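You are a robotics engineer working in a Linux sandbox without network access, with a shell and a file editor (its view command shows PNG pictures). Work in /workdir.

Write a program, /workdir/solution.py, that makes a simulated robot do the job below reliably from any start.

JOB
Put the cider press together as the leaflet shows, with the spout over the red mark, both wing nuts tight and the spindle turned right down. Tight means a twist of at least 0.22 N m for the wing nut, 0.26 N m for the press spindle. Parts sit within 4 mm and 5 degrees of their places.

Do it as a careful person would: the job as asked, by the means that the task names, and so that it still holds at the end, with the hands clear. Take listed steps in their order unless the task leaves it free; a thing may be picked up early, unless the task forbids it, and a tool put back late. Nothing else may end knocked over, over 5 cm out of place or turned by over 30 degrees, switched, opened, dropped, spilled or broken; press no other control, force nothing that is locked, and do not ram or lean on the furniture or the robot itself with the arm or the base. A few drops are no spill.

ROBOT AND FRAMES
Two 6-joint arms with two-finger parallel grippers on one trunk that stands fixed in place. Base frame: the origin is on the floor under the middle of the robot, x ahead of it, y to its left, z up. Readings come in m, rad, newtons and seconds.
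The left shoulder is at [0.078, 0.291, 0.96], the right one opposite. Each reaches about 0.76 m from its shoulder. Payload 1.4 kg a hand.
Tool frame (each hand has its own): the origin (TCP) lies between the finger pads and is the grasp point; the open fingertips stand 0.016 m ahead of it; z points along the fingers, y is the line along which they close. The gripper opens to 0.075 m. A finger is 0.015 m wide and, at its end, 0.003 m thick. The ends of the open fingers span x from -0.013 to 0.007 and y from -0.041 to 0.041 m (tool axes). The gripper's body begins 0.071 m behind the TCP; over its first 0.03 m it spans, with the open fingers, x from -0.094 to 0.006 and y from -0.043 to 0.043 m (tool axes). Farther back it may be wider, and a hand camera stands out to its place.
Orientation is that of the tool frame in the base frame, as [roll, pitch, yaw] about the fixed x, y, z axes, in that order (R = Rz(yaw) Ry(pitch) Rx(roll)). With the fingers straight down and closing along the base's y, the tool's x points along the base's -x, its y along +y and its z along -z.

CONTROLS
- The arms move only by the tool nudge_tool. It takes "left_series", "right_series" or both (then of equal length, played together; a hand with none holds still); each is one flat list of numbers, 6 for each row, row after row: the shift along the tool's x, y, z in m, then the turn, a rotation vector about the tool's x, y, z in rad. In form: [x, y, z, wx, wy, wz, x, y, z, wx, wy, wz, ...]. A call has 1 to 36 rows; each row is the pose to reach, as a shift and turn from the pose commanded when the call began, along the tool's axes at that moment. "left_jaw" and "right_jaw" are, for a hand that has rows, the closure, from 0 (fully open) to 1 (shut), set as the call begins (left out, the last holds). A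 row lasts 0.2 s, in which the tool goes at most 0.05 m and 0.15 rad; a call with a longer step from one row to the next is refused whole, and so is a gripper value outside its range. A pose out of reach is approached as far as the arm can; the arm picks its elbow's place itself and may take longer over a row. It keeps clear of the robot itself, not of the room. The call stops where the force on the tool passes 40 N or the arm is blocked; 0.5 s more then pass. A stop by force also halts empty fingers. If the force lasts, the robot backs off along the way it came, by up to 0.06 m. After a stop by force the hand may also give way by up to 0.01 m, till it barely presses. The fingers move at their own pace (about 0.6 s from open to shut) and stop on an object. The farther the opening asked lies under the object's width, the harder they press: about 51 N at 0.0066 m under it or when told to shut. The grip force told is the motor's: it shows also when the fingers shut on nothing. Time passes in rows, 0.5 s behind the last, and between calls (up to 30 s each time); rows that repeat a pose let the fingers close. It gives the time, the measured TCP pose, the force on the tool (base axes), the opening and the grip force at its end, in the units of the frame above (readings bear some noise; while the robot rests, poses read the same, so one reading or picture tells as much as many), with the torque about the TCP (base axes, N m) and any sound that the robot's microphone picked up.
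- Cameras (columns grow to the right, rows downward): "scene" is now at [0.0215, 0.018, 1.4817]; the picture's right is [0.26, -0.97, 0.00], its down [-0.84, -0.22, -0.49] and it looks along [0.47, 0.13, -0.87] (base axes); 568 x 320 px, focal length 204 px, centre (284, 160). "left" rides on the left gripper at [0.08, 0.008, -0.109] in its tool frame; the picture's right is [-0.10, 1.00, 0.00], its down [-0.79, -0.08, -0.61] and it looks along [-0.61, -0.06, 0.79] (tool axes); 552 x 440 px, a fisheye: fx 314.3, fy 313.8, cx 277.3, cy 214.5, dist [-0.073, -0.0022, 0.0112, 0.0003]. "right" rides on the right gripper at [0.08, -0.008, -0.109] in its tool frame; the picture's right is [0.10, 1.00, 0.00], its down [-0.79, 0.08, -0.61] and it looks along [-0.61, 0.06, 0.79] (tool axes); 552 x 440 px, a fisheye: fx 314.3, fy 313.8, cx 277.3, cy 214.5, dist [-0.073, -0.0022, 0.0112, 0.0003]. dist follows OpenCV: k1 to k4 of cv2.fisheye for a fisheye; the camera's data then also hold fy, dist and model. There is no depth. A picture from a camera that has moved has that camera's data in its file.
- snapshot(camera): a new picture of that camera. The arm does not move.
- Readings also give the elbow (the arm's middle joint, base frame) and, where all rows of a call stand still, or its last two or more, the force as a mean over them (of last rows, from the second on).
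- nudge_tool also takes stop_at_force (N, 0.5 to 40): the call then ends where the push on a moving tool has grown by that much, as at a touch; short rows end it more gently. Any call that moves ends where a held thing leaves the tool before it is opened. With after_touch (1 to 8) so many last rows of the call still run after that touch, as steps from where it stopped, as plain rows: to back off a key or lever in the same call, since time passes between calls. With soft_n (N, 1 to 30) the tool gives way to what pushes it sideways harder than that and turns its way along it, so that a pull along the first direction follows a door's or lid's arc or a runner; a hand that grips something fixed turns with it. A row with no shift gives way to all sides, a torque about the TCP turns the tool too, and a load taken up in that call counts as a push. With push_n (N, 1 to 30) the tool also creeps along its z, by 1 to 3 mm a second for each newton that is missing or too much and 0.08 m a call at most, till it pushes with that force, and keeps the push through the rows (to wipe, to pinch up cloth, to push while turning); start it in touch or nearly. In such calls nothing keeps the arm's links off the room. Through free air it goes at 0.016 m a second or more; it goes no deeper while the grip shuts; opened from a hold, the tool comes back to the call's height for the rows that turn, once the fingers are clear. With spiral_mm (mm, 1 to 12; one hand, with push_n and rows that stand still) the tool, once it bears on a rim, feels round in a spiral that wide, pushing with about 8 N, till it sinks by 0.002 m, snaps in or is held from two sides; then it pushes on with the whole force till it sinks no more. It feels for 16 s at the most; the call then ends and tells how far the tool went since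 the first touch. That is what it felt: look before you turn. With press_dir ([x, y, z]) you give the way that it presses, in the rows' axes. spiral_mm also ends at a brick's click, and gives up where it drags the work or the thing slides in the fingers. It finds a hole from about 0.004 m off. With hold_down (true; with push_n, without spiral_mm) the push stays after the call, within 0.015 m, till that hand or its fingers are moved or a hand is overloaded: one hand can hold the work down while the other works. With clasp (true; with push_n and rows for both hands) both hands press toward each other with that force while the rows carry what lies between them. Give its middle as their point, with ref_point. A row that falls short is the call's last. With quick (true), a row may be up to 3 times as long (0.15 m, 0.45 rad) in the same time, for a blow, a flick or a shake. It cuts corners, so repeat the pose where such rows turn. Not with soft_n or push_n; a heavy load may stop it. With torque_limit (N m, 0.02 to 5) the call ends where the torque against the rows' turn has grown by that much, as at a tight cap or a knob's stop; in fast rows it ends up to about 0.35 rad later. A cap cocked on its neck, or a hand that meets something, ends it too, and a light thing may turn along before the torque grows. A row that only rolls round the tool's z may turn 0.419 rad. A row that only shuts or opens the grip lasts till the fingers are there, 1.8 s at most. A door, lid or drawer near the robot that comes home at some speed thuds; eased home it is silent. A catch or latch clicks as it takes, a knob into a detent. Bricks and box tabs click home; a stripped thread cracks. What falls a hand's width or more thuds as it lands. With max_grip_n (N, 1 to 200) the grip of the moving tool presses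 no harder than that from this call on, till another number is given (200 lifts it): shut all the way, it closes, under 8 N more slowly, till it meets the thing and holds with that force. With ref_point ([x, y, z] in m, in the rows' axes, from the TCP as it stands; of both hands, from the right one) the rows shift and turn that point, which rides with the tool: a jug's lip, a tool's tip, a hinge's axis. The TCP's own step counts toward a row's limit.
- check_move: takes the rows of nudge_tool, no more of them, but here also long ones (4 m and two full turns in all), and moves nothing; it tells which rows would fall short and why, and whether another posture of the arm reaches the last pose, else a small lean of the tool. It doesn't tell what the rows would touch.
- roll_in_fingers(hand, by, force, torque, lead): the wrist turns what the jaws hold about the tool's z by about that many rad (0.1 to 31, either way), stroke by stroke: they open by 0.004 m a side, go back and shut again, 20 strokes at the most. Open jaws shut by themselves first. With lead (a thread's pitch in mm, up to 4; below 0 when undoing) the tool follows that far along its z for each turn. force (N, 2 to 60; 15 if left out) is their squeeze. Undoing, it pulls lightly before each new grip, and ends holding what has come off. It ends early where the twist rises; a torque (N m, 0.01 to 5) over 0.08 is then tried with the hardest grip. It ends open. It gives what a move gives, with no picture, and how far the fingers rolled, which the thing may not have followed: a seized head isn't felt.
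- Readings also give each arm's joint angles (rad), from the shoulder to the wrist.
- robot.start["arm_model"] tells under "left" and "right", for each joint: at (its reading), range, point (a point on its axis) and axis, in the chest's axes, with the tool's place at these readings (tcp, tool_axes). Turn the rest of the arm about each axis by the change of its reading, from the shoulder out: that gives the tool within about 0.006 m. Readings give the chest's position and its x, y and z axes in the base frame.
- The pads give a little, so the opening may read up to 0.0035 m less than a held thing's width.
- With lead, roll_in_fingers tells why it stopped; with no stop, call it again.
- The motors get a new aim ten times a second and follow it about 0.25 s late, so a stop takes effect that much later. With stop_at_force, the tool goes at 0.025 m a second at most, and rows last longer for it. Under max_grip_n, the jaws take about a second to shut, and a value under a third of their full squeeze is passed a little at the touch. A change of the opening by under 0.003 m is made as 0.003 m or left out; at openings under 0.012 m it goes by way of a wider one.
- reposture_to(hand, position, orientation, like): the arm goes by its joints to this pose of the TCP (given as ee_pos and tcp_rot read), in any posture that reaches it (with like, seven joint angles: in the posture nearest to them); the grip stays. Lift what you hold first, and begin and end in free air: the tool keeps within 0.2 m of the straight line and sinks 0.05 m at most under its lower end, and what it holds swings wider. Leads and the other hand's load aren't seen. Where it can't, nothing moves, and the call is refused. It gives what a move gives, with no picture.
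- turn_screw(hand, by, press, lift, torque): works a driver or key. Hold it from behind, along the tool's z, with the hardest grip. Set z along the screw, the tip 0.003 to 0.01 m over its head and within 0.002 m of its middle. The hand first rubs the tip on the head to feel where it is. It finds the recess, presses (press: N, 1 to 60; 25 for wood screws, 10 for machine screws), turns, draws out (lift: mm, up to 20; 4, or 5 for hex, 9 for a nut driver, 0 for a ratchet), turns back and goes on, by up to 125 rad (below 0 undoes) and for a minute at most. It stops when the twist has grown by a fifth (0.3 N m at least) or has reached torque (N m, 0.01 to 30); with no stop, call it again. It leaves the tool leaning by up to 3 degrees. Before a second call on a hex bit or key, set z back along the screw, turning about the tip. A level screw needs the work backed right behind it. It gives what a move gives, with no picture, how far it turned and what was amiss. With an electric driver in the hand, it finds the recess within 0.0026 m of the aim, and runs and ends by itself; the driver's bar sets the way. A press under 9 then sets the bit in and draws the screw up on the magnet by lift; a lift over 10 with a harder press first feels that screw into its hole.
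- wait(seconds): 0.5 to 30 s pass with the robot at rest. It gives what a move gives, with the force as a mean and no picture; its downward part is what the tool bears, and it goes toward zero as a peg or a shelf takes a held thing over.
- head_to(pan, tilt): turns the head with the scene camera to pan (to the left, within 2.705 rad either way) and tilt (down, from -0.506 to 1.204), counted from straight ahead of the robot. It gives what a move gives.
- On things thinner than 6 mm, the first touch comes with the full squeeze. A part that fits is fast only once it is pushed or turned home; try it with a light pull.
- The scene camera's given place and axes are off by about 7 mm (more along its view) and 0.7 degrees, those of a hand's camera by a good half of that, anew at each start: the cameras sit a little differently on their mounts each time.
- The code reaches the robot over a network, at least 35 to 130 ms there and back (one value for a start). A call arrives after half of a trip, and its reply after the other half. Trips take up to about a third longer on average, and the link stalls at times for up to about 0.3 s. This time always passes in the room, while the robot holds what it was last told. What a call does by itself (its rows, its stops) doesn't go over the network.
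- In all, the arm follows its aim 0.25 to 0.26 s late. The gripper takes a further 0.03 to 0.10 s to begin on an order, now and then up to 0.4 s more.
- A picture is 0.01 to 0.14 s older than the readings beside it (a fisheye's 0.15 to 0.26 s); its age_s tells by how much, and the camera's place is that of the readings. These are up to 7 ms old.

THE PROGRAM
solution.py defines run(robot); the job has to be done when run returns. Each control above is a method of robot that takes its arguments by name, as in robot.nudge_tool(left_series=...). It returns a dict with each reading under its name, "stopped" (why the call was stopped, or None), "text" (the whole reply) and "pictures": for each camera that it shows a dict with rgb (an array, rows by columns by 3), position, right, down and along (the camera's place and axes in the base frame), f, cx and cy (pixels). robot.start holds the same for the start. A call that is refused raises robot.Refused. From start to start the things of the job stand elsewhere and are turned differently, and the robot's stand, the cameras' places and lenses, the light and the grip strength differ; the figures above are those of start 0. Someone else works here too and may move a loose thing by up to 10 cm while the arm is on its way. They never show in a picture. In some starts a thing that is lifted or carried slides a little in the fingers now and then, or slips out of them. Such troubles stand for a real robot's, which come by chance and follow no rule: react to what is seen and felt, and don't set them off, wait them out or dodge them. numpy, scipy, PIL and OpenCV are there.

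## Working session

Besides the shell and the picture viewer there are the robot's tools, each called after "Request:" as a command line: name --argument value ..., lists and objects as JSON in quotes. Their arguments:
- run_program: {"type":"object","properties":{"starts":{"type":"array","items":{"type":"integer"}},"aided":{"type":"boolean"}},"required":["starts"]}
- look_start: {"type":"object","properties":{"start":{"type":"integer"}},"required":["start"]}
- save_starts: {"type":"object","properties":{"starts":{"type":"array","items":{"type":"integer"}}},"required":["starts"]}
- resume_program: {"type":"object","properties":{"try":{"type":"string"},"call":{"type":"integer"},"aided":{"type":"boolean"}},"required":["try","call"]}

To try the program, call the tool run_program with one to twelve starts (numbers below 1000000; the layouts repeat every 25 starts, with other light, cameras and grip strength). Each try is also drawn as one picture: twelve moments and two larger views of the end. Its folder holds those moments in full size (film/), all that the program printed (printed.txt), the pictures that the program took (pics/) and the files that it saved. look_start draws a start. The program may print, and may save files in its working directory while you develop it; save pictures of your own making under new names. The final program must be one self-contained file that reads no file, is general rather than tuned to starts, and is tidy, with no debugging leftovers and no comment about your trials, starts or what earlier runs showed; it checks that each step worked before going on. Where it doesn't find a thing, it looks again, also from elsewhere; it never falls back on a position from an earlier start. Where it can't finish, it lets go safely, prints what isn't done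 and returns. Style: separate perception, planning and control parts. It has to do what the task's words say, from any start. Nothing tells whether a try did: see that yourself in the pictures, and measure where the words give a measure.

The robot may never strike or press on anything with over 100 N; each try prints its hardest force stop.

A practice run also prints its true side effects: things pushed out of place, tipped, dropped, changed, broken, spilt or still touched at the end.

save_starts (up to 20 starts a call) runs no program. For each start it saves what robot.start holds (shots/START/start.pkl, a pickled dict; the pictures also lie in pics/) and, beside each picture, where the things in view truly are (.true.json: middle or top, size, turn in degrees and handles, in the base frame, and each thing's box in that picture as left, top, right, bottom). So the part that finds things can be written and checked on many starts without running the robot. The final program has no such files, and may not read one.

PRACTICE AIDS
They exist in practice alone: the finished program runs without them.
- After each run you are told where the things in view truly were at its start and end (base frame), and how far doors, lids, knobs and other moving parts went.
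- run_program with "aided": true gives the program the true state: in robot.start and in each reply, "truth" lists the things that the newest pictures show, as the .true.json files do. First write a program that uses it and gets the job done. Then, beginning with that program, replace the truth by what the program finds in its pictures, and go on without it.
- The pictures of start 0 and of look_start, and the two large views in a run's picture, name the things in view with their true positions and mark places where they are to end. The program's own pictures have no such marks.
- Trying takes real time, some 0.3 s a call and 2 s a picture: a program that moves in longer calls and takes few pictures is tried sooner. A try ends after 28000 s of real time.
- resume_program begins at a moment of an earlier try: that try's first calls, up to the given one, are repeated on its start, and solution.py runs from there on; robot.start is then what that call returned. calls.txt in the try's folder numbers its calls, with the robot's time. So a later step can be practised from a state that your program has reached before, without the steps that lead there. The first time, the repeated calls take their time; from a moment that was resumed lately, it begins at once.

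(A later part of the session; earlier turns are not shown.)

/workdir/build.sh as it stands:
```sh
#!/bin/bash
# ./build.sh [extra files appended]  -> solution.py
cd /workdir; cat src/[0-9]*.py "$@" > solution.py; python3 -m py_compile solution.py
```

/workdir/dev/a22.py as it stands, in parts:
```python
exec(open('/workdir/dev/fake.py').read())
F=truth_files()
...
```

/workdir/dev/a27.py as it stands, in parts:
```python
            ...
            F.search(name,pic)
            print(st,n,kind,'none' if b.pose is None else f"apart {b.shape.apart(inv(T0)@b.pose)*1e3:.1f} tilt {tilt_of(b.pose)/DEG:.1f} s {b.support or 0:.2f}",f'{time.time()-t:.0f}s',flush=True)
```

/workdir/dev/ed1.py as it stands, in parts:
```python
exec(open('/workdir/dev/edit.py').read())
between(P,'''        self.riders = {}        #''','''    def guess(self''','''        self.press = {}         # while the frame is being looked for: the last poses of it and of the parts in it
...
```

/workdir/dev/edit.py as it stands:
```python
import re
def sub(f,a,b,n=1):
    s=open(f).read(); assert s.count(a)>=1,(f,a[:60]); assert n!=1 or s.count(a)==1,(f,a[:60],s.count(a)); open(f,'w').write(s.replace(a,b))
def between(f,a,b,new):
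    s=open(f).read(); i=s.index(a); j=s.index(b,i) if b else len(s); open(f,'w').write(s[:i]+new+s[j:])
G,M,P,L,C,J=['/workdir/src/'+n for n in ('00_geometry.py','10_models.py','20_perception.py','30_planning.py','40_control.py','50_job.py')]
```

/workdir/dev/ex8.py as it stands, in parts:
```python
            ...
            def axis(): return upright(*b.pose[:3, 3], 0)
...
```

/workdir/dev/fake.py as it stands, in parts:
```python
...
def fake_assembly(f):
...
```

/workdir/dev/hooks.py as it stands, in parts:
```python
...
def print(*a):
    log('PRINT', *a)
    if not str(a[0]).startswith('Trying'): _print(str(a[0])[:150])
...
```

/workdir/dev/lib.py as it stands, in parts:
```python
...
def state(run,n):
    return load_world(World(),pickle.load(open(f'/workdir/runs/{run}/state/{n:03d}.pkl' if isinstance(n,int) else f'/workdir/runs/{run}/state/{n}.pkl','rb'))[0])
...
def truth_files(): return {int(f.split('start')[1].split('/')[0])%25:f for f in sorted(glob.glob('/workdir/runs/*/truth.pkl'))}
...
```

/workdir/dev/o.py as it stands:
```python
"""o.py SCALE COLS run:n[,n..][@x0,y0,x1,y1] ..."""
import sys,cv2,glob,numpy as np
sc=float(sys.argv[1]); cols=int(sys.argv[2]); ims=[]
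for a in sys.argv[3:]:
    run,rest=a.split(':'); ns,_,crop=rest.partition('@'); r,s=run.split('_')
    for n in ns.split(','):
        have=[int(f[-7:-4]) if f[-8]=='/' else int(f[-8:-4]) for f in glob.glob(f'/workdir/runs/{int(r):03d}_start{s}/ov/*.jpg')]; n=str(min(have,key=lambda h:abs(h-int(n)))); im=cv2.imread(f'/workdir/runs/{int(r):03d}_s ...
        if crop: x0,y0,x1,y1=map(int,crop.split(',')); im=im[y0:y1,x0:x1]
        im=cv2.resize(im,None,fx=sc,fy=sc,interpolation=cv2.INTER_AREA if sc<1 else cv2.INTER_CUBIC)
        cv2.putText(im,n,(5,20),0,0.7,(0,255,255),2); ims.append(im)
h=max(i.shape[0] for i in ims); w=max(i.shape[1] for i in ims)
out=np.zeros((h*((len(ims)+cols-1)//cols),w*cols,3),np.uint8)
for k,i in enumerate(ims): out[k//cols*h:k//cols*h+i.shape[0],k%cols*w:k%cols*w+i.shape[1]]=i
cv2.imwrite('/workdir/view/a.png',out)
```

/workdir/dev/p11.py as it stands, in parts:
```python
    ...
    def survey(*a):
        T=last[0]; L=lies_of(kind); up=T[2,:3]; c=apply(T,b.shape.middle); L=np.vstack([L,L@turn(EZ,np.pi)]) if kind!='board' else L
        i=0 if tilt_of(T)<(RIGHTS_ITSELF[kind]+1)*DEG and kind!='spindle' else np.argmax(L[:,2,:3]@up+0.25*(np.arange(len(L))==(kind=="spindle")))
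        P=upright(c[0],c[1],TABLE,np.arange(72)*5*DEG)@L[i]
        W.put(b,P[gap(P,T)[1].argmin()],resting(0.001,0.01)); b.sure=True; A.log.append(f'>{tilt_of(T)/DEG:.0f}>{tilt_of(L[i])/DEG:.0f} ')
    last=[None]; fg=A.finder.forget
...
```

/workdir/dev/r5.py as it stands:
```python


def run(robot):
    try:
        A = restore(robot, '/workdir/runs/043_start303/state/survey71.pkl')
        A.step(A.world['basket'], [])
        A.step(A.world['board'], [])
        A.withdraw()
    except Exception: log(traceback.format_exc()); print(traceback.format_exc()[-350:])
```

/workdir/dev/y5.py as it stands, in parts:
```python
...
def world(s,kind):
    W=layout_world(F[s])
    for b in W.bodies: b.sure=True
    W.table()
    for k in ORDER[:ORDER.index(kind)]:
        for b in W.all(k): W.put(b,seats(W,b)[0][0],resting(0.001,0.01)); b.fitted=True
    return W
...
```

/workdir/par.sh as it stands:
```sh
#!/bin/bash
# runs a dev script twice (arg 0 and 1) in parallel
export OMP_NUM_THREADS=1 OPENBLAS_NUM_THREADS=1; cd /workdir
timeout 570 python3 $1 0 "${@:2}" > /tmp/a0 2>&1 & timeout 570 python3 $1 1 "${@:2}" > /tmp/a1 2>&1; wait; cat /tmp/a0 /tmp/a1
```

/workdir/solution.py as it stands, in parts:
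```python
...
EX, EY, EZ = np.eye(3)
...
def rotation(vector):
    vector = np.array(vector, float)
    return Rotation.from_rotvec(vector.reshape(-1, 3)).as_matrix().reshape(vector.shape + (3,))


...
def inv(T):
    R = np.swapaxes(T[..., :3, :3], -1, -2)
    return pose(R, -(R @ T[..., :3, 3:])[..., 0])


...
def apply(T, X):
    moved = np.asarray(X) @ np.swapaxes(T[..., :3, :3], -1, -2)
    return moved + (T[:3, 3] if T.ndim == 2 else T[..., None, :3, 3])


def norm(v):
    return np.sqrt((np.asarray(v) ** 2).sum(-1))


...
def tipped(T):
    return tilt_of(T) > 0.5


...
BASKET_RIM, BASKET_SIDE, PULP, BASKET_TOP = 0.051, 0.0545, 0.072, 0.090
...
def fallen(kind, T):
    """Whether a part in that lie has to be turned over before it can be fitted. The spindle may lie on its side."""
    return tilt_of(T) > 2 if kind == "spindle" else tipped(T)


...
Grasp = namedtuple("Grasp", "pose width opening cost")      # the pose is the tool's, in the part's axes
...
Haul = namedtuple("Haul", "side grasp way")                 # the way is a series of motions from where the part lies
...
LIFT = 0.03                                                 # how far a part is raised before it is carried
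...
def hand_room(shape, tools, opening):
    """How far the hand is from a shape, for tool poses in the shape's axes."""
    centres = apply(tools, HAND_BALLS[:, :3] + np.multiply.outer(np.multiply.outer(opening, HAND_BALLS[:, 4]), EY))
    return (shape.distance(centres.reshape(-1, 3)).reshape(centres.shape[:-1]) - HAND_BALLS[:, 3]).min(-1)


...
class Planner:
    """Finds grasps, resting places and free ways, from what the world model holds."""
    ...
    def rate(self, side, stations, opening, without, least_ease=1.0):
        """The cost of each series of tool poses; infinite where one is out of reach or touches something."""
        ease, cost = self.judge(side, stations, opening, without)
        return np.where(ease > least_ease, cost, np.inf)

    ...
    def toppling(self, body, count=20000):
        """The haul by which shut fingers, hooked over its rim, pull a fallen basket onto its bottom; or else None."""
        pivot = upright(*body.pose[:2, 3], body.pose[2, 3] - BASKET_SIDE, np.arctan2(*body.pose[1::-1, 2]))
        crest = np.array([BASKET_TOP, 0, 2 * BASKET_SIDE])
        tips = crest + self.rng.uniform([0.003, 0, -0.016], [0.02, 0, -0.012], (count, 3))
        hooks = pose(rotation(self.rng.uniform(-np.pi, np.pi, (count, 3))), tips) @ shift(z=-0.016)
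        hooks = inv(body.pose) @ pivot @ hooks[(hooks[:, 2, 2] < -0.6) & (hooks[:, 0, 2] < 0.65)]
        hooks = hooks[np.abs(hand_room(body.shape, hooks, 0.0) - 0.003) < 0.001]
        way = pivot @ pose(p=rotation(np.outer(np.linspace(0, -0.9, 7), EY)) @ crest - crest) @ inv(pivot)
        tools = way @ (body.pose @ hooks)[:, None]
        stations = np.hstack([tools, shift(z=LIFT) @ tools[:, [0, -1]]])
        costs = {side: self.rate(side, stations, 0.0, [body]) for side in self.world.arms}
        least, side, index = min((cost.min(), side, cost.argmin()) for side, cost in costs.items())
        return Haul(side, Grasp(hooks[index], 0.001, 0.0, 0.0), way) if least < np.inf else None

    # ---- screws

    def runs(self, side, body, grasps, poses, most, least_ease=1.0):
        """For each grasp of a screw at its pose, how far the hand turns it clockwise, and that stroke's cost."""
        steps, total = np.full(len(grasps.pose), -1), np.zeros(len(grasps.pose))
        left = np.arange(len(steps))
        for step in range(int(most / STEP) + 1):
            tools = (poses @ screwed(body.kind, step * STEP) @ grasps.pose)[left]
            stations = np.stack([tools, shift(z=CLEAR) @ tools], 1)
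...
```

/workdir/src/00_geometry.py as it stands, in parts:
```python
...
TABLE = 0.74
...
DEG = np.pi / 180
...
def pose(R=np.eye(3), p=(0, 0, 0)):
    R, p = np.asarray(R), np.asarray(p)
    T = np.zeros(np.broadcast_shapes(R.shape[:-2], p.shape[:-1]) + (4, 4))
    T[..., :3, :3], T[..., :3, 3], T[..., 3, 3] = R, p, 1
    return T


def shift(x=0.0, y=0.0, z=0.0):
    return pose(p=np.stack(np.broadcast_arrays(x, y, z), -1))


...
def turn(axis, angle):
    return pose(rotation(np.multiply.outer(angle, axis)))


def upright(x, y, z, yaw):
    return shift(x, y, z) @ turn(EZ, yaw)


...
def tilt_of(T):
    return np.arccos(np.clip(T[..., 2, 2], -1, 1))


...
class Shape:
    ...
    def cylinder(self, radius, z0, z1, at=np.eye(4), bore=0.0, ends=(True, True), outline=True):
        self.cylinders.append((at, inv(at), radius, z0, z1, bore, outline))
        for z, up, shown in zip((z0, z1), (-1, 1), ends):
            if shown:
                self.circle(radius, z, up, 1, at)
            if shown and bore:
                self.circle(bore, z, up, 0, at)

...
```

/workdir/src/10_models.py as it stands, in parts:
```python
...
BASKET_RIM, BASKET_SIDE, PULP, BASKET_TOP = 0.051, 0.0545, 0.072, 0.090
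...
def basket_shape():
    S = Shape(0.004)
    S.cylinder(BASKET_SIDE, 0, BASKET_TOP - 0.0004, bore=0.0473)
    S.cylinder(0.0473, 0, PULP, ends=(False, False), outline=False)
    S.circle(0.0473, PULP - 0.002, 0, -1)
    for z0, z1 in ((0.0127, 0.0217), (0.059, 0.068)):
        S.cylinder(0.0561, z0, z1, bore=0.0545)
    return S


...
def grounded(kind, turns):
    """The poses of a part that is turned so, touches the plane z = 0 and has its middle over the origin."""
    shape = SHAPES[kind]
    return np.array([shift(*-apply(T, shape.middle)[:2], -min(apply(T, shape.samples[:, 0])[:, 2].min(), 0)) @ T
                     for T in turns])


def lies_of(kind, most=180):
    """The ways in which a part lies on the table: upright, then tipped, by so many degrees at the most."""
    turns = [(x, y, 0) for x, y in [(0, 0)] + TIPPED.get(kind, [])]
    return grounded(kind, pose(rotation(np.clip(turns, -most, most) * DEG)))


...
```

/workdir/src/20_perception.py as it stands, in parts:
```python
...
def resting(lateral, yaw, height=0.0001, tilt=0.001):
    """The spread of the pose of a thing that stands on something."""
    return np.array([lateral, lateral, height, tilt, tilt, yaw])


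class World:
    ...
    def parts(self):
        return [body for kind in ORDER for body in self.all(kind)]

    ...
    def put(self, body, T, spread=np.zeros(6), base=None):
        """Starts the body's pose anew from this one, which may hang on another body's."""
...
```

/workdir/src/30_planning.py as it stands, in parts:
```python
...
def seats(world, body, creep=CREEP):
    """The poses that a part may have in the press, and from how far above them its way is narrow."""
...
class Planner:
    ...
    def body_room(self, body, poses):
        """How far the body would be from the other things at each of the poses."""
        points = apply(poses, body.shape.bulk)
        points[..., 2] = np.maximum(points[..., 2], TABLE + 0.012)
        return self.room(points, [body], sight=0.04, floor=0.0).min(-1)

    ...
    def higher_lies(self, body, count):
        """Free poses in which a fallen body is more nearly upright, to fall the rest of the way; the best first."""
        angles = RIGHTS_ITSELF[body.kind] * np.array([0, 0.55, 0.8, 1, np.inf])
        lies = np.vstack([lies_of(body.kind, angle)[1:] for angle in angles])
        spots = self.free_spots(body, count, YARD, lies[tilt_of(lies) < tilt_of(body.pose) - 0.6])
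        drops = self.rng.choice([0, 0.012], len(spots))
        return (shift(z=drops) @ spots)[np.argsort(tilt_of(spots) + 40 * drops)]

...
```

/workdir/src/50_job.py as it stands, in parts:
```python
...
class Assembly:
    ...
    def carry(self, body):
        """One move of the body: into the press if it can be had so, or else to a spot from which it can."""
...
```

View /workdir/view/a.png

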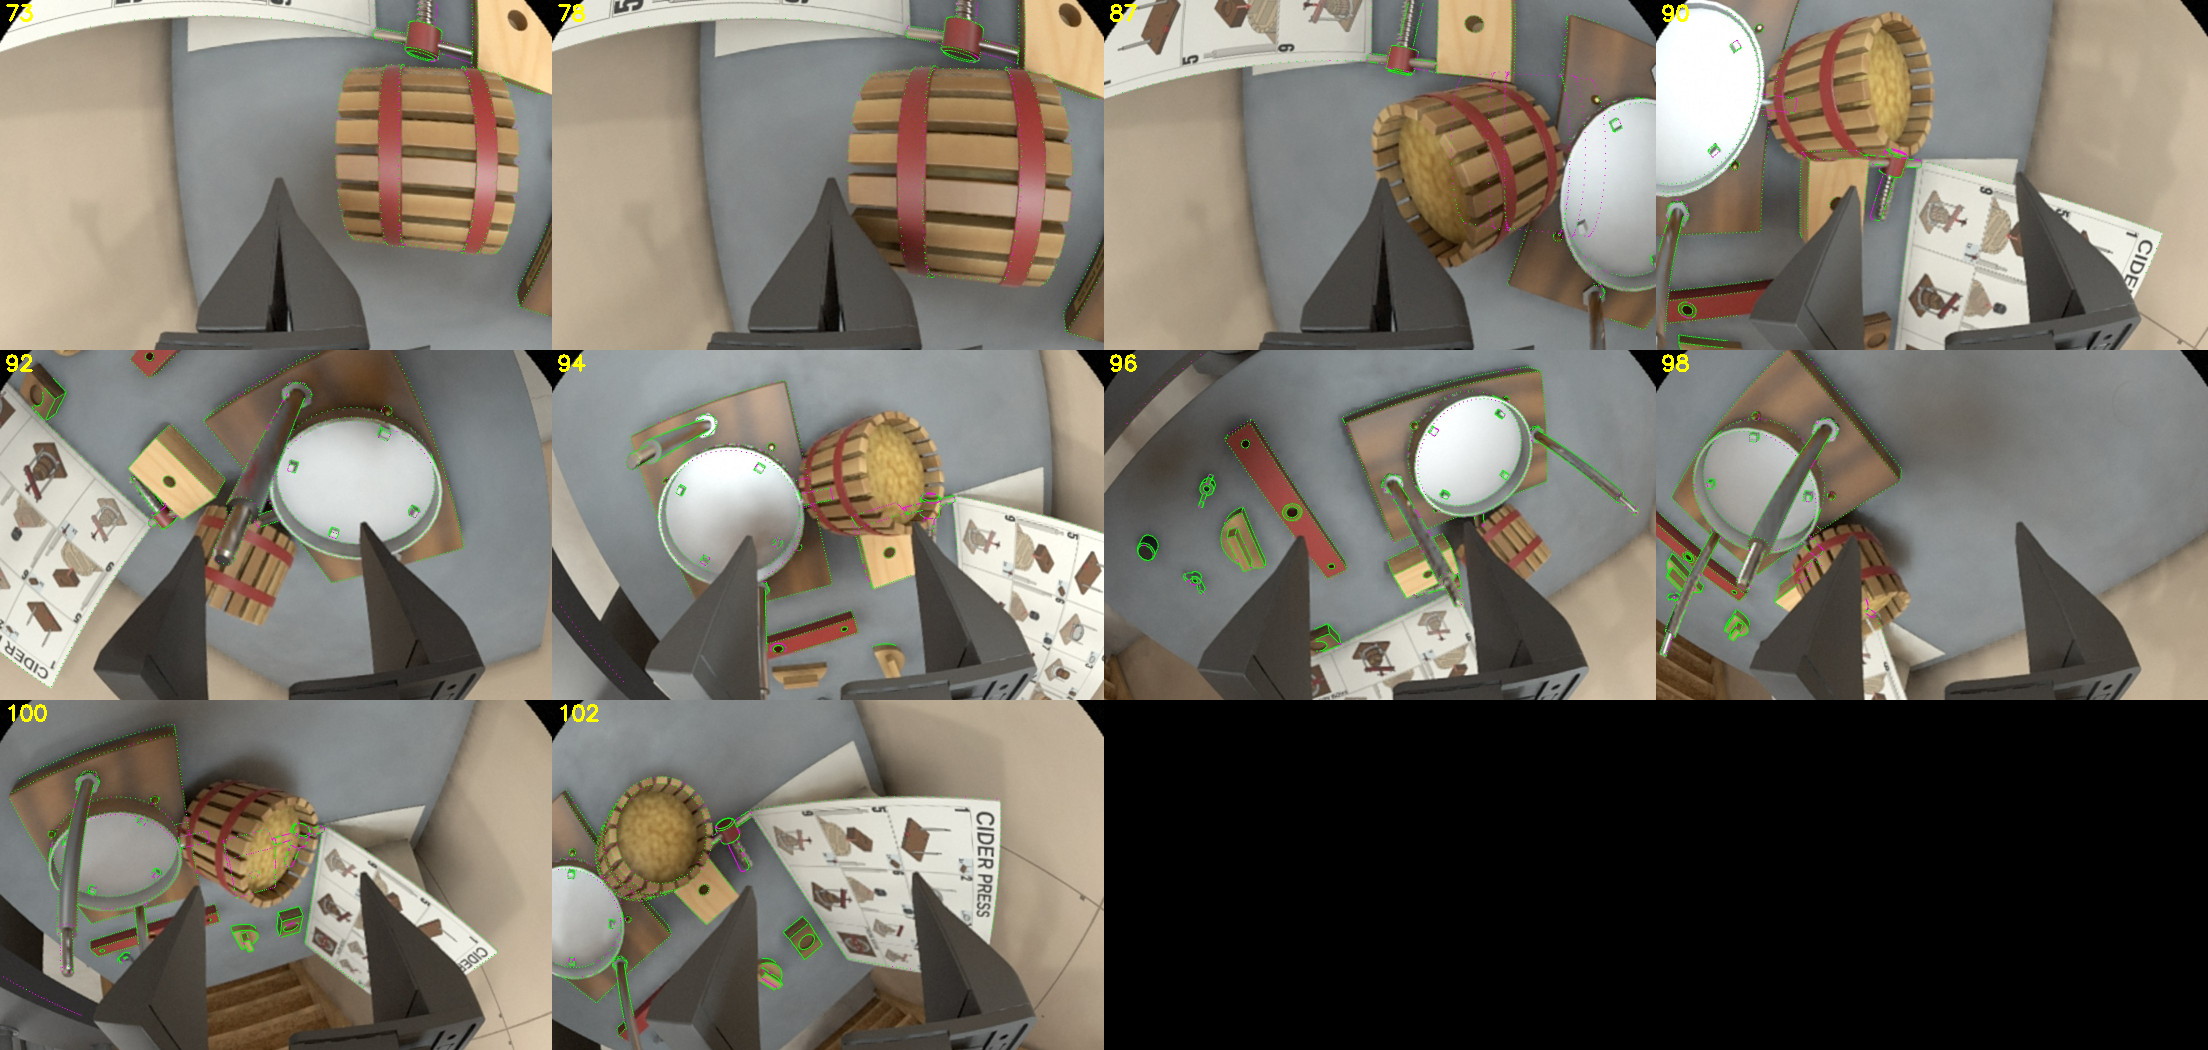

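```bash
cd /workdir && grep -n "def tipped" -A3 src/*.py; cat > /tmp/e1.py <<'E'
exec(open('/workdir/dev/edit.py').read())
sub(M,'S.cylinder(0.0561, z0, z1, bore=0.0545)','S.cylinder(0.0561, z0, z1, bore=BASKET_SIDE)')
sub(L,'lies[tilt_of(lies) < tilt_of(body.pose) - 0.6]','lies[tilt_of(lies) < max(tilt_of(body.pose) - 0.6, 0.1)]')
E
python /tmp/e1.py; cat > dev/p12.py <<'E'
"""fuzz for crashes: parts in odd lies anywhere. p12.py par first last"""
exec(open('/workdir/dev/fake.py').read())
import traceback,builtins,signal
F=truth_files(); kinds=['pan','basket','board','block','pad','beam','nut','spindle']
class Late(BaseException): pass
def late(*a): raise Late()
signal.signal(signal.SIGALRM,late)
for trial in range(int(sys.argv[2]),int(sys.argv[3]))[int(sys.argv[1])::2]:
    rng=np.random.default_rng(trial); k=int(rng.integers(25)); kind=kinds[trial//2%8]
    A=fake_assembly(F[k]); W=A.world; b=W[kind]
    for o in W.parts()[:W.parts().index(b)]: W.put(o,seats(W,o)[0][0],resting(0.001,0.01)); o.fitted=True
    a=rng.uniform(0,6.3); lie=grounded(kind,[turn(np.array([np.cos(a),np.sin(a),0]),rng.uniform(0.2,0.8))@pose(rng.choice(lies_of(kind))[:3,:3])])[0]
    c=W['frame'].pose[:2,3]+rng.uniform(-0.17,0.17,2); T=upright(*c,TABLE,rng.uniform(0,6.3))@lie
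    while A.planner.body_room(b,T[None])[0]<0: T=shift(z=0.002)@T
    b.pose=T; t=time.time(); out=''
    signal.alarm(45)
    try: A.carry(b)
    except Trouble as e: out=str(e)
    except Late: out='late'
    except Exception: out='CRASH '+traceback.format_exc()[-600:]
    signal.alarm(0)
    builtins.print(trial,kind,f'{tilt_of(T)/DEG:.0f}',f'z{T[2,3]-lie[2,3]-TABLE:.3f}',' '.join(A.log),out,f'{time.time()-t:.0f}s',flush=True)
E
./build.sh dev/hooks.py dev/r5.py; ./par.sh dev/p12.py 0 96 | cut -c1-160
```

```text
src/00_geometry.py:105:def tipped(T):
src/00_geometry.py-106-    return tilt_of(T) > 0.5
src/00_geometry.py-107-
src/00_geometry.py-108-
0 pan 13 z0.026 l10  1s
2 basket 39 z0.086 l19  4s
4 board 176 z0.000 l34  2s
6 block 77 z0.000 l49  2s
8 pad 22 z0.016 l25  1s
10 beam 100 z0.026 r80  2s
12 nut 107 z0.000 Hrnuw40c2.7^13/-26   9s
14 spindle 144 z0.000 l38  3s
16 pan 15 z0.170 l13  1s
18 basket 21 z0.000 l9  3s
20 board 75 z0.116 r74  2s
22 block 94 z0.126 r65  2s
24 pad 31 z0.156 l12  3s
26 beam 14 z0.178 l36  1s
28 nut 142 z0.000 Hlnuw18c0.7^5/-9   6s
30 spindle 15 z0.026 Hlspw9c3.1_12/14   7s
32 pan 24 z0.012 l40  19s
34 basket 20 z0.030 l24  2s
36 board 42 z0.102 l38  3s
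38 block 90 z0.000 l6  2s
40 pad 76 z0.100 r47  3s
42 beam 52 z0.114 r49  2s
44 nut 25 z0.034 Hrnuw40c0.6^15/-15   8s
46 spindle 159 z0.000 l45  3s
48 pan 29 z0.136  CRASH 
         ~~~~~~~^^^
  File "/workdir/src/50_job.py", line 354, in carry
    move = self.planner.righting(body) if righted else self.planner.transfer(body)
           ~~~~~~~~~~~~~~~~~~~~~^^^^^^
  File "/workdir/src/30_planning.py", line 365, in righting
    grasps, spots = grasps_of(body.kind, WEAK), self.higher_lies(body, 400)
                                                ~~~~~~~~~~~~~~~~^^^^^^^^^^^
  File "/workdir/src/30_planning.py", line 317, in higher_lies
    angles = RIGHTS_ITSELF[body.kind] * np.array([0, 0.55, 0.8, 1, np.inf])
             ~~~~~~~~~~~~~^^^^^^^^^^^
KeyError: 'pan'
 0s
50 basket 105 z0.012 Hrbaw1c0.0^12/0   19s
52 board 151 z0.106 r63  6s
54 block 14 z0.018 l7  2s
56 pad 135 z0.050 l17  1s
58 beam 20 z0.000 l32  1s
60 nut 103 z0.000 l43  3s
62 spindle 85 z0.012 Hlspw14c1.2_14/4   9s
64 pan 14 z0.172 l17  7s
66 basket 85 z0.050 l63  4s
68 board 139 z0.000 l62  1s
70 block 87 z0.000 Hlblw22c2.6^15/65   5s
72 pad 109 z0.000 Hrpaw30c0.5_2/60   15s
74 beam 56 z0.156 l55  2s
76 nut 145 z0.000 r48  2s
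78 spindle 109 z0.030 Hlspw14c1.0_12/-1   7s
80 pan 13 z0.132 l18  2s
82 basket 102 z0.034 r95  2s
84 board 143 z0.034 Hrbow44c2.9^17/50   7s
86 block 104 z0.118 r84  6s
88 pad 35 z0.034 l10  1s
90 beam 29 z0.106 l36  2s
92 nut 142 z0.000 Hrnuw40c1.3_5/-17   11s
94 spindle 36 z0.000 l15  1s
1 pan 16 z0.030 l34  4s
3 basket 39 z0.086 l39  3s
5 board 121 z0.010 l31  2s
7 block 120 z0.026 l58  11s
9 pad 83 z0.024 Hlpaw30c0.8_8/26   7s
11 beam 32 z0.106 l33  2s
13 nut 141 z0.000 Hrnuw18c0.8^3/-0   8s
15 spindle 157 z0.000 r16  4s
17 pan 31 z0.154  CRASH 
         ~~~~~~~^^^
  File "/workdir/src/50_job.py", line 354, in carry
    move = self.planner.righting(body) if righted else self.planner.transfer(body)
           ~~~~~~~~~~~~~~~~~~~~~^^^^^^
  File "/workdir/src/30_planning.py", line 365, in righting
    grasps, spots = grasps_of(body.kind, WEAK), self.higher_lies(body, 400)
                                                ~~~~~~~~~~~~~~~~^^^^^^^^^^^
  File "/workdir/src/30_planning.py", line 317, in higher_lies
    angles = RIGHTS_ITSELF[body.kind] * np.array([0, 0.55, 0.8, 1, np.inf])
             ~~~~~~~~~~~~~^^^^^^^^^^^
KeyError: 'pan'
 0s
19 basket 21 z0.106 l18  2s
21 board 144 z0.000 Hlbow44c3.3^10/68   9s
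23 block 78 z0.102 l16  2s
25 pad 19 z0.018 l4  1s
27 beam 84 z0.120 l6  2s
29 nut 29 z0.018 l7  8s
31 spindle 145 z0.048 l42  2s
33 pan 43 z0.022  CRASH 
         ~~~~~~~^^^
  File "/workdir/src/50_job.py", line 354, in carry
    move = self.planner.righting(body) if righted else self.planner.transfer(body)
           ~~~~~~~~~~~~~~~~~~~~~^^^^^^
  File "/workdir/src/30_planning.py", line 365, in righting
    grasps, spots = grasps_of(body.kind, WEAK), self.higher_lies(body, 400)
                                                ~~~~~~~~~~~~~~~~^^^^^^^^^^^
  File "/workdir/src/30_planning.py", line 317, in higher_lies
    angles = RIGHTS_ITSELF[body.kind] * np.array([0, 0.55, 0.8, 1, np.inf])
             ~~~~~~~~~~~~~^^^^^^^^^^^
KeyError: 'pan'
 0s
35 basket 44 z0.026 l47  2s
37 board 166 z0.024 l8  1s
39 block 74 z0.098 l15  2s
41 pad 92 z0.000 Hlpaw30c1.1_6/63   6s
43 beam 102 z0.004 Hlbew18c2.7^8/33   5s
45 nut 85 z0.000  no hand gets at the nut 16s
47 spindle 153 z0.000 r29  7s
49 pan 25 z0.192 l30  1s
51 basket 83 z0.028 Hlbaw7c1.3_9/-31   11s
53 board 23 z0.034 Hrbow12c0.6_10/-13   6s
55 block 77 z0.104 r77  4s
57 pad 51 z0.108 r27  3s
59 beam 97 z0.114 r22  2s
61 nut 95 z0.046  no hand gets at the nut 17s
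63 spindle 102 z0.026 Hrspw14c1.0^10/-33   14s
65 pan 24 z0.026 l26  3s
67 basket 29 z0.178 l30  2s
69 board 85 z0.104 r82  2s
71 block 38 z0.036 r6  1s
73 pad 21 z0.034 l7  1s
75 beam 34 z0.034 l19  1s
77 nut 160 z0.036 r36  5s
79 spindle 137 z0.000 r27  3s
81 pan 43 z0.156  CRASH 
         ~~~~~~~^^^
  File "/workdir/src/50_job.py", line 354, in carry
    move = self.planner.righting(body) if righted else self.planner.transfer(body)
           ~~~~~~~~~~~~~~~~~~~~~^^^^^^
  File "/workdir/src/30_planning.py", line 365, in righting
    grasps, spots = grasps_of(body.kind, WEAK), self.higher_lies(body, 400)
                                                ~~~~~~~~~~~~~~~~^^^^^^^^^^^
  File "/workdir/src/30_planning.py", line 317, in higher_lies
    angles = RIGHTS_ITSELF[body.kind] * np.array([0, 0.55, 0.8, 1, np.inf])
             ~~~~~~~~~~~~~^^^^^^^^^^^
KeyError: 'pan'
 0s
83 basket 33 z0.038 l18  6s
85 board 27 z0.204 l18  2s
87 block 94 z0.132 r47  2s
89 pad 95 z0.000 r43  4s
91 beam 40 z0.040 l44  3s
93 nut 153 z0.118 Hlnuw18c0.8_6/-48   12s
95 spindle 101 z0.166 l41  1s
```

Request:
resume_program --try "043_start303" --call 71 --aided true

```text
start 303: the program ran to its end; ended at 849 s after 269 calls; force stops 0; side effects: none; picture: runs/045_start303/film.png
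truly, at the start (base frame, m): press frame middle [0.404, 0.216, 0.844], turned 85.0 degrees; juice pan middle [0.445, 0.586, 0.752], turned 155.0 degrees; basket of apple pulp middle [0.61, 0.364, 0.785], turned -138.0 degrees; half-round board middle [0.376, -0.088, 0.756], turned 162.0 degrees; half-round board middle [0.532, -0.127, 0.756], turned -85.0 degrees; press block middle [0.622, -0.12, 0.751], turned -3.0 degrees; thrust pad middle [0.296, -0.203, 0.751], turned -98.0 degrees; cross beam middle [0.372, -0.002, 0.749], turned -2.0 degrees; wing nut middle [0.289, -0.071, 0.75], turned -58.0 degrees; wing nut middle [0.384, -0.188, 0.75], turned -177.0 degrees; press spindle middle [0.626, 0.11, 0.751], turned 176.0 degrees
truly, at the end (base frame, m): press frame middle [0.404, 0.216, 0.844], turned 85.0 degrees; juice pan middle [0.417, 0.213, 0.778], turned 82.0 degrees; basket of apple pulp middle [0.404, 0.215, 0.815], turned -63.0 degrees; half-round board middle [0.38, 0.218, 0.858], turned 85.0 degrees; half-round board middle [0.532, -0.127, 0.756], turned -85.0 degrees; press block middle [0.622, -0.12, 0.751], turned -3.0 degrees; thrust pad middle [0.296, -0.203, 0.751], turned -98.0 degrees; cross beam middle [0.372, -0.002, 0.749], turned -2.0 degrees; wing nut middle [0.289, -0.071, 0.75], turned -58.0 degrees; wing nut middle [0.384, -0.188, 0.75], turned -177.0 degrees; press spindle middle [0.626, 0.11, 0.751], turned 176.0 degrees
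```

```bash
cd /workdir && grep -v "^#\|^  see" runs/045_start303/log.txt | cut -c1-170
```

```text
> straighten pan False [-0.6 -0.2 26.3] yaw -2 tilt 0.1  
> righting basket from 90 NONE 
> haul basket l w1 lean 31 c0.0 hop [-118.3  -16.5   29.3] 0.0 (7s)
!! haul: the basket isn't where it should be
PRINT Trying again: the basket isn't where it should be.
> search #91 left FLPbBRBBBSPNN [ 45  22 104] (3s)
> search #93 left FLPBBRBBBSPNN [ 45  34 104] 
== saved survey93 call 93
> survey done at 208s real 41 cpu 18 
> straighten pan False [-0.5  0.4 26.4] yaw -2 tilt 0.1 TRUE [-1  1 26] yaw -2 tilt 0 
> righting basket from 90 NONE 
> haul basket NONE (7s)
PRINT Trying again: no hand gets at the basket.
> search #96 left FLPbBRBBBSPNN [ 47  24 102] (3s)
> search #98 left FLPBBRBBBSPNN [ 52  12 104] 
== saved survey98 call 98
> survey done at 232s real 65 cpu 31 
> straighten pan False [-0.8 -0.5 26.4] yaw -1 tilt 0.1 TRUE [-1  1 26] yaw -2 tilt 0 
> righting basket from 90 NONE 
> haul basket l w1 lean 34 c0.0 hop [-118.4  -15.7   29.3] -0.0 (7s)
!! haul: the basket isn't where it should be
PRINT Trying again: the basket isn't where it should be.
> search #117 left FLP.BRBBBSPNN [ 39  26 102] (3s)
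> search #119 left FLPbBRBBBSPNN [ 29   6 105] (2s)
> search #121 left FLPBBRBBBSPNN [53 26 99] 
== saved survey121 call 121
> survey done at 289s real 111 cpu 51 
> straighten pan False [-0.6 -0.4 26.3] yaw -2 tilt 0.1 TRUE [-1  1 26] yaw -2 tilt 0 
> righting basket from 90 NONE 
> haul basket l w1 lean 36 c0.0 hop [-118.4  -16.    29.3] -0.0 (7s)
!! haul: the basket isn't where it should be
PRINT Trying again: the basket isn't where it should be.
> search #136 left FLPbBRBBBSPNN [ 35  22 102] (3s)
> search #138 left FLPBBRBBBSPNN [ 50  23 108] 
== saved survey138 call 138
> survey done at 327s real 145 cpu 67 
> straighten pan False [-0.6  0.4 26.3] yaw -1 tilt 0.1 TRUE [-1  1 26] yaw -2 tilt 0 
> righting basket from 90 NONE 
> haul basket l w1 lean 33 c0.0 hop [-118.3  -16.2   29.3] -0.0 (7s)
!! haul: the basket isn't where it should be
PRINT Trying again: the basket isn't where it should be.
> search #155 left FLPbBRBBBSPNN [ 50  32 109] (3s)
> search #157 left FLPbBRBBBSPNN [ 57  19 112] 
> search #159 left FLP.BRBBBSPNN [ 57  33 101] (3s)
> search #161 left FLP.BRBBBSPNN [19  4 98] (2s)
> search #163 left FLP.BRBBBSPNN [ 34  13 105] (2s)
> search #165 left FLP.BRBBBSPNN [ 41   8 113] (10s)
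> search #167 left FLP.BRBBBSPNN [ 39  31 104] (12s)
> search #170 right FLP.BRBBBSPNN [ 31 -19 104] (10s)
> search #172 right FLP.BRBBBSPNN [ 18   9 113] (9s)
> search #174 right FLP.BRBBBSPNN [ 43  -4 108] (11s)
> search #177 left FLPbBRBBBSPNN [ 20  38 110] (9s)
> search #179 left FLPBBRBBBSPNN [43 17 99] (7s)
== saved survey179 call 179
> survey done at 491s real 303 cpu 165 
> straighten pan False [-0.3  0.7 26.3] yaw -2 tilt 0.1 TRUE [-1  1 26] yaw -2 tilt 0 
> righting basket from 90 NONE 
> haul basket l w1 lean 32 c0.0 hop [-118.4  -15.4   29.3] 0.0 (7s)
!! haul: the basket isn't where it should be
PRINT Trying again: the basket isn't where it should be.
> search #196 left FLP.BRBBBSPNN [ 50   7 102] (11s)
> search #198 left FLPbBRBBBSPNN [ 38  26 108] (12s)
> search #200 left FLPBBRBBBSPNN [ 48  19 110] (8s)
== saved survey200 call 200
> survey done at 568s real 374 cpu 207 
> straighten pan False [-0.3  0.7 26.3] yaw -2 tilt 0.1 TRUE [-1  1 26] yaw -2 tilt 0 
> righting basket from 90 NONE 
> haul basket l w1 lean 40 c0.0 hop [-118.4  -16.    29.3] -0.0 (7s)
!! haul: the basket isn't where it should be
PRINT Trying again: the basket isn't where it should be.
> search #215 left FLPbBRBBBSPNN [ 42  16 104] (11s)
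> search #217 left FLPBBRBBBSPNN [ 57  20 105] (9s)
== saved survey217 call 217
> survey done at 628s real 430 cpu 240 
> straighten pan False [-0.5  2.6 26.3] yaw -2 tilt 0.1 TRUE [-1  3 26] yaw -3 tilt 0 
> righting basket from 37 NONE 
> haul basket l w7 lean 14 c0.6 hop [31.9 -9.1  0. ] 68.0 (9s)
!! haul: the basket isn't where it should be
PRINT Trying again: the basket isn't where it should be.
> search #233 left FLPbBRBBBSPNN [ 54  23 101] (15s)
> search #235 left FLPBBRBBBSPNN [ 41  20 106] (8s)
== saved survey235 call 235
> survey done at 704s real 503 cpu 277 
> straighten pan False [-0.4  2.6 26.3] yaw -3 tilt 0.1 TRUE [-1  3 26] yaw -3 tilt 0 
> transfer basket l w7 lean 14 final True 
> line_up [ 0.1 -0.2 40.1] yaw -144 tilt 0.1 
> enters True [ 0.2 -0.  33.6] yaw -144 tilt 0.1 
> line_up [ 0.1 -0.6 32.4] yaw -144 tilt 0.1 
> let_go basket [ 0.2  0.3 29.9] yaw -144 tilt 0.2 TRUE [-1  1 30] yaw -148 tilt 0 
> inspect basket [ 0.1  0.8 29.9] yaw -144 tilt 0.2 TRUE [-1  1 30] yaw -148 tilt 0 
> sits basket True 
== saved fit3 call 265
> keep_at basket done at 750s real 543 cpu 286 
> straighten basket False [ 0.1  0.8 29.9] yaw -144 tilt 0.2 TRUE [-1  1 30] yaw -148 tilt 0 
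> transfer board l w12 lean 7 final True 
> line_up [ -0.7   1.1 121.2] yaw -0 tilt 0.3 
> enters True [ -0.6  -0.8 113. ] yaw -0 tilt 0.4 
> line_up [  1.1  -0.  104.6] yaw -0 tilt 0.6 
> let_go board [ -1.9  -2.3 102.1] yaw 0 tilt 0.1 TRUE [ -3  -2 102] yaw -0 tilt 0 
> inspect board [ -2.2  -2.2 102. ] yaw -0 tilt 0.1 TRUE [ -3  -2 102] yaw -0 tilt 0 
> sits board False 
> transfer board l w12 lean 0 final True 
> line_up [  0.1   1.  122.2] yaw 0 tilt 0.1 
> enters True [  0.6   1.4 110. ] yaw -0 tilt 0.1 
> line_up [  0.6   0.9 102.8] yaw -0 tilt 0.3 
> let_go board [  0.2   0.7 101.9] yaw -0 tilt 0.1 TRUE [  0   1 102] yaw -0 tilt 0 
> inspect board [ -0.5   1.2 101.9] yaw -0 tilt 0.1 TRUE [  0   1 102] yaw -0 tilt 0 
> sits board True 
== saved fit6 call 339
> keep_at board done at 845s real 637 cpu 304 
```

```bash
cd /workdir && grep -B8 "^!! haul" runs/045_start303/log.txt | grep "n1[0-9] \|see#" | cut -c1-170; N=$(grep -B12 "^!! haul" runs/045_start303/log.txt | grep -o "see#[0-9]*" | cut -c5- | head -12 | tr '\n' ',' | sed 's/,$//'); python dev/o.py 0.5 4 45_303:$N
```

```text
#84 188s l n15 [ 25.1  97.5 -70.8] [-0.1 -0.1 -0. ]  F [ 6  0 -1] M [-0.03, -0.01, -0.06] w 0.0   
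  see#88 fra0.76 lea0.75 pan0.56 bas0.13 res0.90 spi0.44 1.8s
#110 261s l n15 [-40.  -92.9 -69.5] [0.3 0.1 0.1]  F [ 8 -1  0] M [0.01, 0.01, -0.05] w 0.0   
  see#114 fra0.70 lea0.63 pan0.42 bas0.09 bea0.79 res0.78 boa0.85 spi0.11 1.8s
  see#126 fra0.87 bas0.34 bea0.92 res0.90 boa0.91 0.6s
#129 310s l n15 [ -9.5 -88.2 -85.4] [0.3 0.4 0.1]  F [ 6 -1 -1] M [0.03, 0.04, -0.08] w 0.0   
  see#133 fra0.65 lea0.69 pan0.47 bas0.14 bea0.75 res0.72 boa0.87 boa0.95 spi0.20 nut0.40 1.9s
#148 354s l n15 [ 48.1  80.2 -79.8] [-0.2 -0.1 -0.1]  F [ 5  0 -1] M [-0.03, 0.06, -0.04] w 0.0   
  see#152 fra0.75 lea0.72 pan0.62 bas0.12 res0.94 spi0.52 1.6s
#189 519s l n15 [ 49.5  84.2 -75.5] [-0.2  0.  -0.1]  F [ 6  0 -1] M [-0.05, 0.03, -0.08] w 0.0   
  see#193 fra0.72 lea0.83 pan0.58 bas0.12 res0.89 spi0.53 1.7s
  see#205 lea0.89 bas0.40 spi0.59 0.5s
#208 596s l n15 [ 70.4  65.3 -77. ] [-0.1 -0.  -0. ]  F [2 0 2] M [-0.1, -0.08, 0.04] w 0.0   
  see#212 fra0.81(1.4mm,0.0) lea0.91(2.1mm,0.1) pan0.77(1.5mm,0.5) bas0.16 res0.89(4.4mm,1.3) spi0.39(3.5mm,1.4) 1.4s
  see#230 fra0.69 pan0.65 bas0.23 spi0.42 1.4s
```

View /workdir/view/a.png

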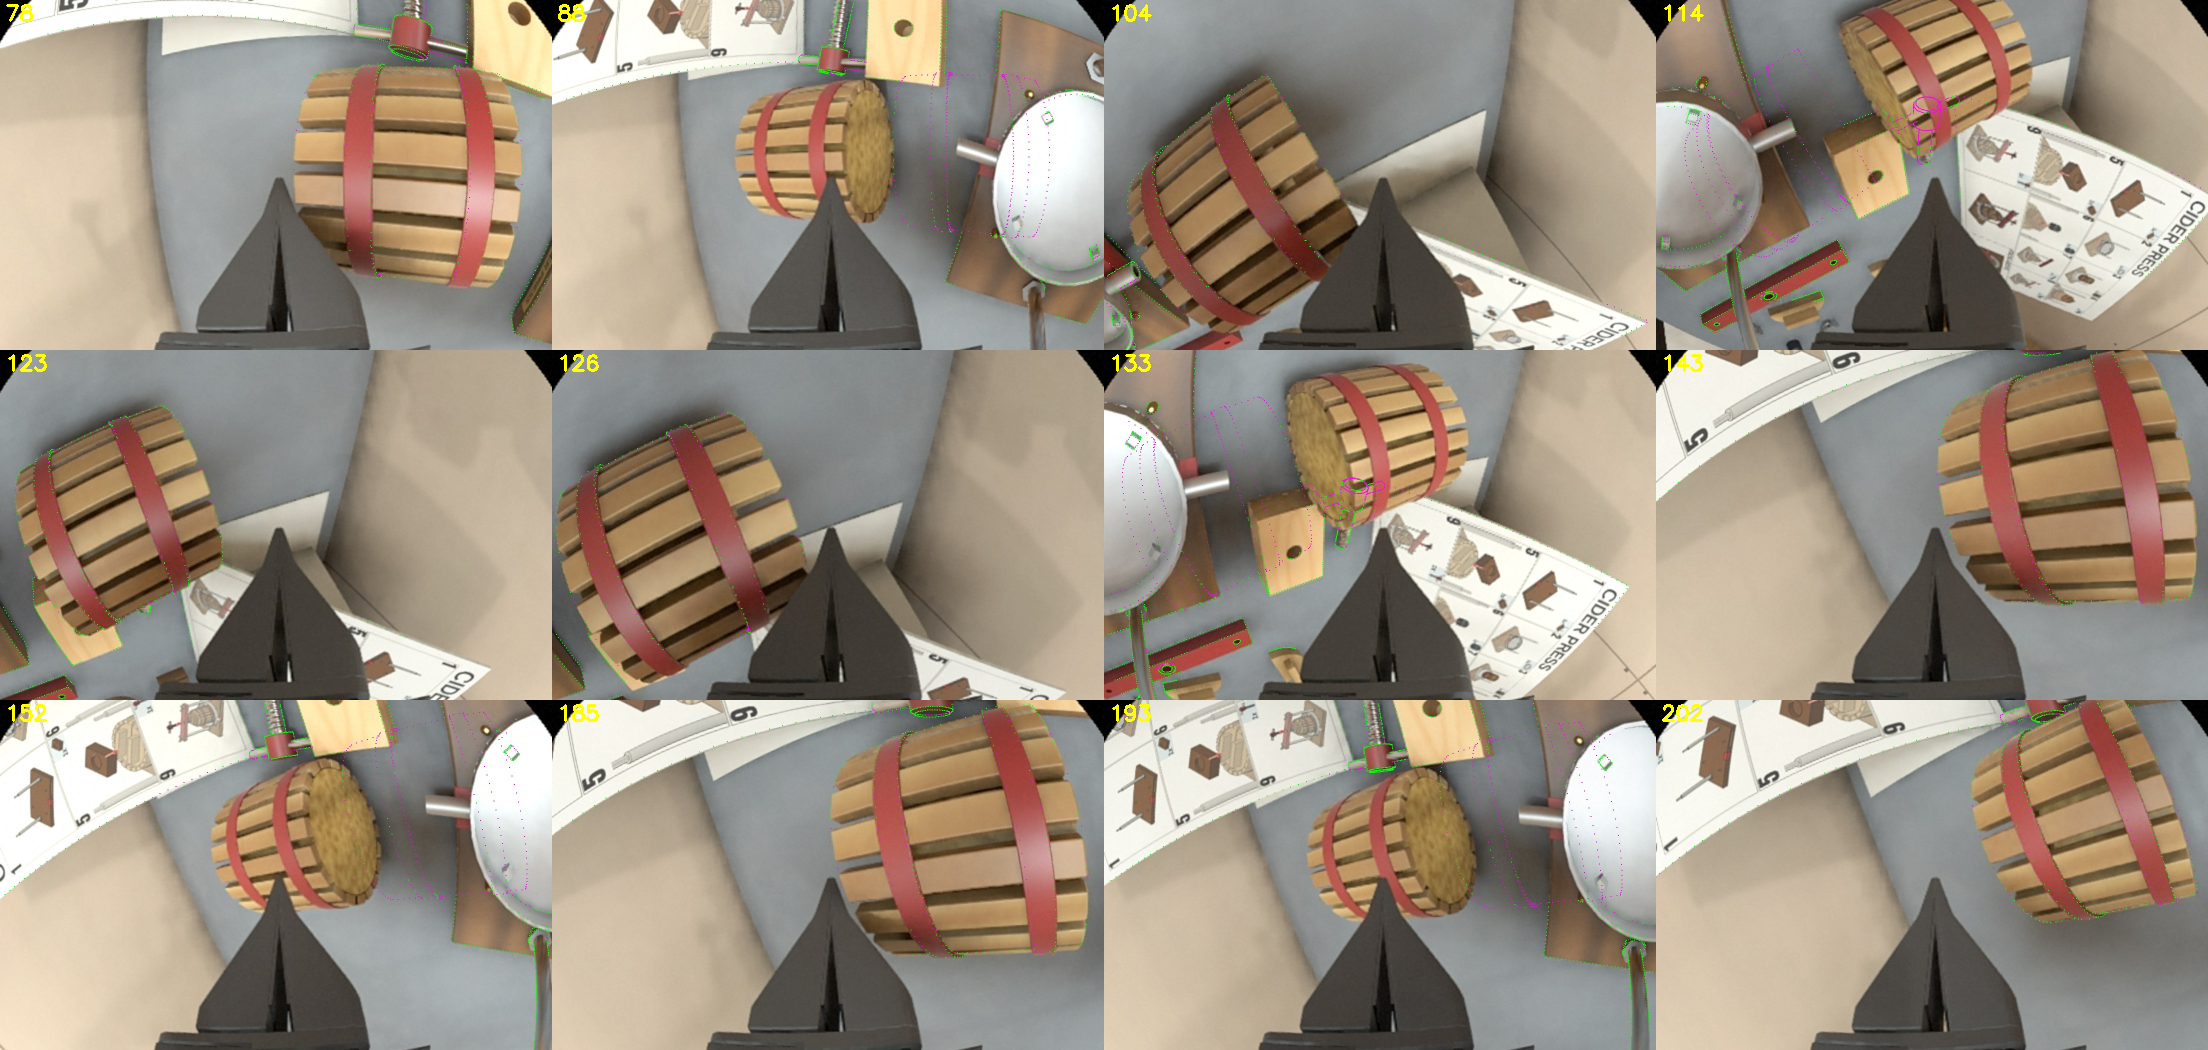

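```bash
cd /workdir && cat > /tmp/e1.py <<'E'
exec(open('/workdir/dev/edit.py').read())
s=open(L).read(); a=s.index('        pivot = upright(*body.pose[:2, 3], body.pose[2, 3] - BASKET_SIDE'); b=s.index('    # ---- screws')
s=s[:a]+'''        axis = body.pose[:3, 2]
        hinge = np.cross(axis, EZ) / norm(axis[:2])
        radius = BASKET_SIDE * np.cross(hinge, axis)
        beyond = self.rng.uniform(0.003, 0.022, count)
        tips = body.pose[:3, 3] + np.outer(BASKET_TOP + beyond, axis) + 0.7 * radius
        hooks = pose(rotation(self.rng.uniform(-np.pi, np.pi, (count, 3))), tips) @ shift(z=-0.016)
        close = np.abs(hand_room(body.shape, inv(body.pose) @ hooks, 0.0) - 0.003) < 0.001
        hooks, beyond = (field[close & (hooks[:, 2, 2] < -0.6)] for field in (hooks, beyond))
        diagonal = BASKET_TOP * axis + 2 * radius
        arc = rotation(np.outer(np.linspace(0, 0.9, 7), hinge)) @ diagonal - diagonal - 0.012 * axis
        way = pose(p=np.vstack([np.zeros(3), arc]))
        stations = np.vstack([way, shift(z=LIFT) @ way[[0, -1]]]) @ hooks[:, None]
        costs = {side: self.rate(side, stations, 0.0, [body]) + 60 * beyond for side in self.world.arms}
        least, side, index = min((cost.min(), side, cost.argmin()) for side, cost in costs.items())
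        return Haul(side, Grasp(inv(body.pose) @ hooks[index], 0.001, 0.0, 0.0), way) if least < np.inf else None

'''+s[b:]
open(L,'w').write(s)
sub(M,'''has to be turned over before it can be fitted. The spindle may lie on its side."""
    return tilt_of(T) > 2 if kind == "spindle" else tipped(T)''','''has to be turned over before it can be fitted."""
    return tilt_of(T) > 2 if kind in ("pan", "spindle") else tipped(T)''')
E
python /tmp/e1.py; cat > dev/a34.py <<'E'
exec(open('/workdir/dev/lib.py').read())
for run,n in (('043_start303','survey71'),('045_start303','survey93'),('045_start303','survey217')):
  W=state(run,n); b=W['basket']; P=Planner(W)
  for i in range(3):
    t=time.time(); h=P.toppling(b); print(n,round(time.time()-t,1),h and (h.side, (b.pose@h.grasp.pose)[:3,2], apply(h.grasp.pose,[0,0,0.016])))
E
python dev/a34.py; ./build.sh dev/hooks.py dev/r5.py; sed -i "/A.step(A.world\['board'\]/d" solution.py
```

```text
survey71 0.3 None
survey71 0.2 None
survey71 0.2 ('left', array([ 0.402, -0.662, -0.632]), array([-0.   ,  0.038,  0.112]))
survey93 0.2 None
survey93 0.2 ('left', array([ 0.447, -0.197, -0.872]), array([0.   , 0.038, 0.112]))
survey93 0.2 ('left', array([ 0.402, -0.662, -0.632]), array([0.   , 0.038, 0.112]))
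survey217 0.3 ('left', array([ 0.375, -0.08 , -0.924]), array([0.038, 0.005, 0.094]))
survey217 0.3 ('left', array([ 0.424, -0.344, -0.838]), array([0.038, 0.005, 0.094]))
survey217 0.3 ('left', array([ 0.712, -0.243, -0.659]), array([0.038, 0.005, 0.097]))
```

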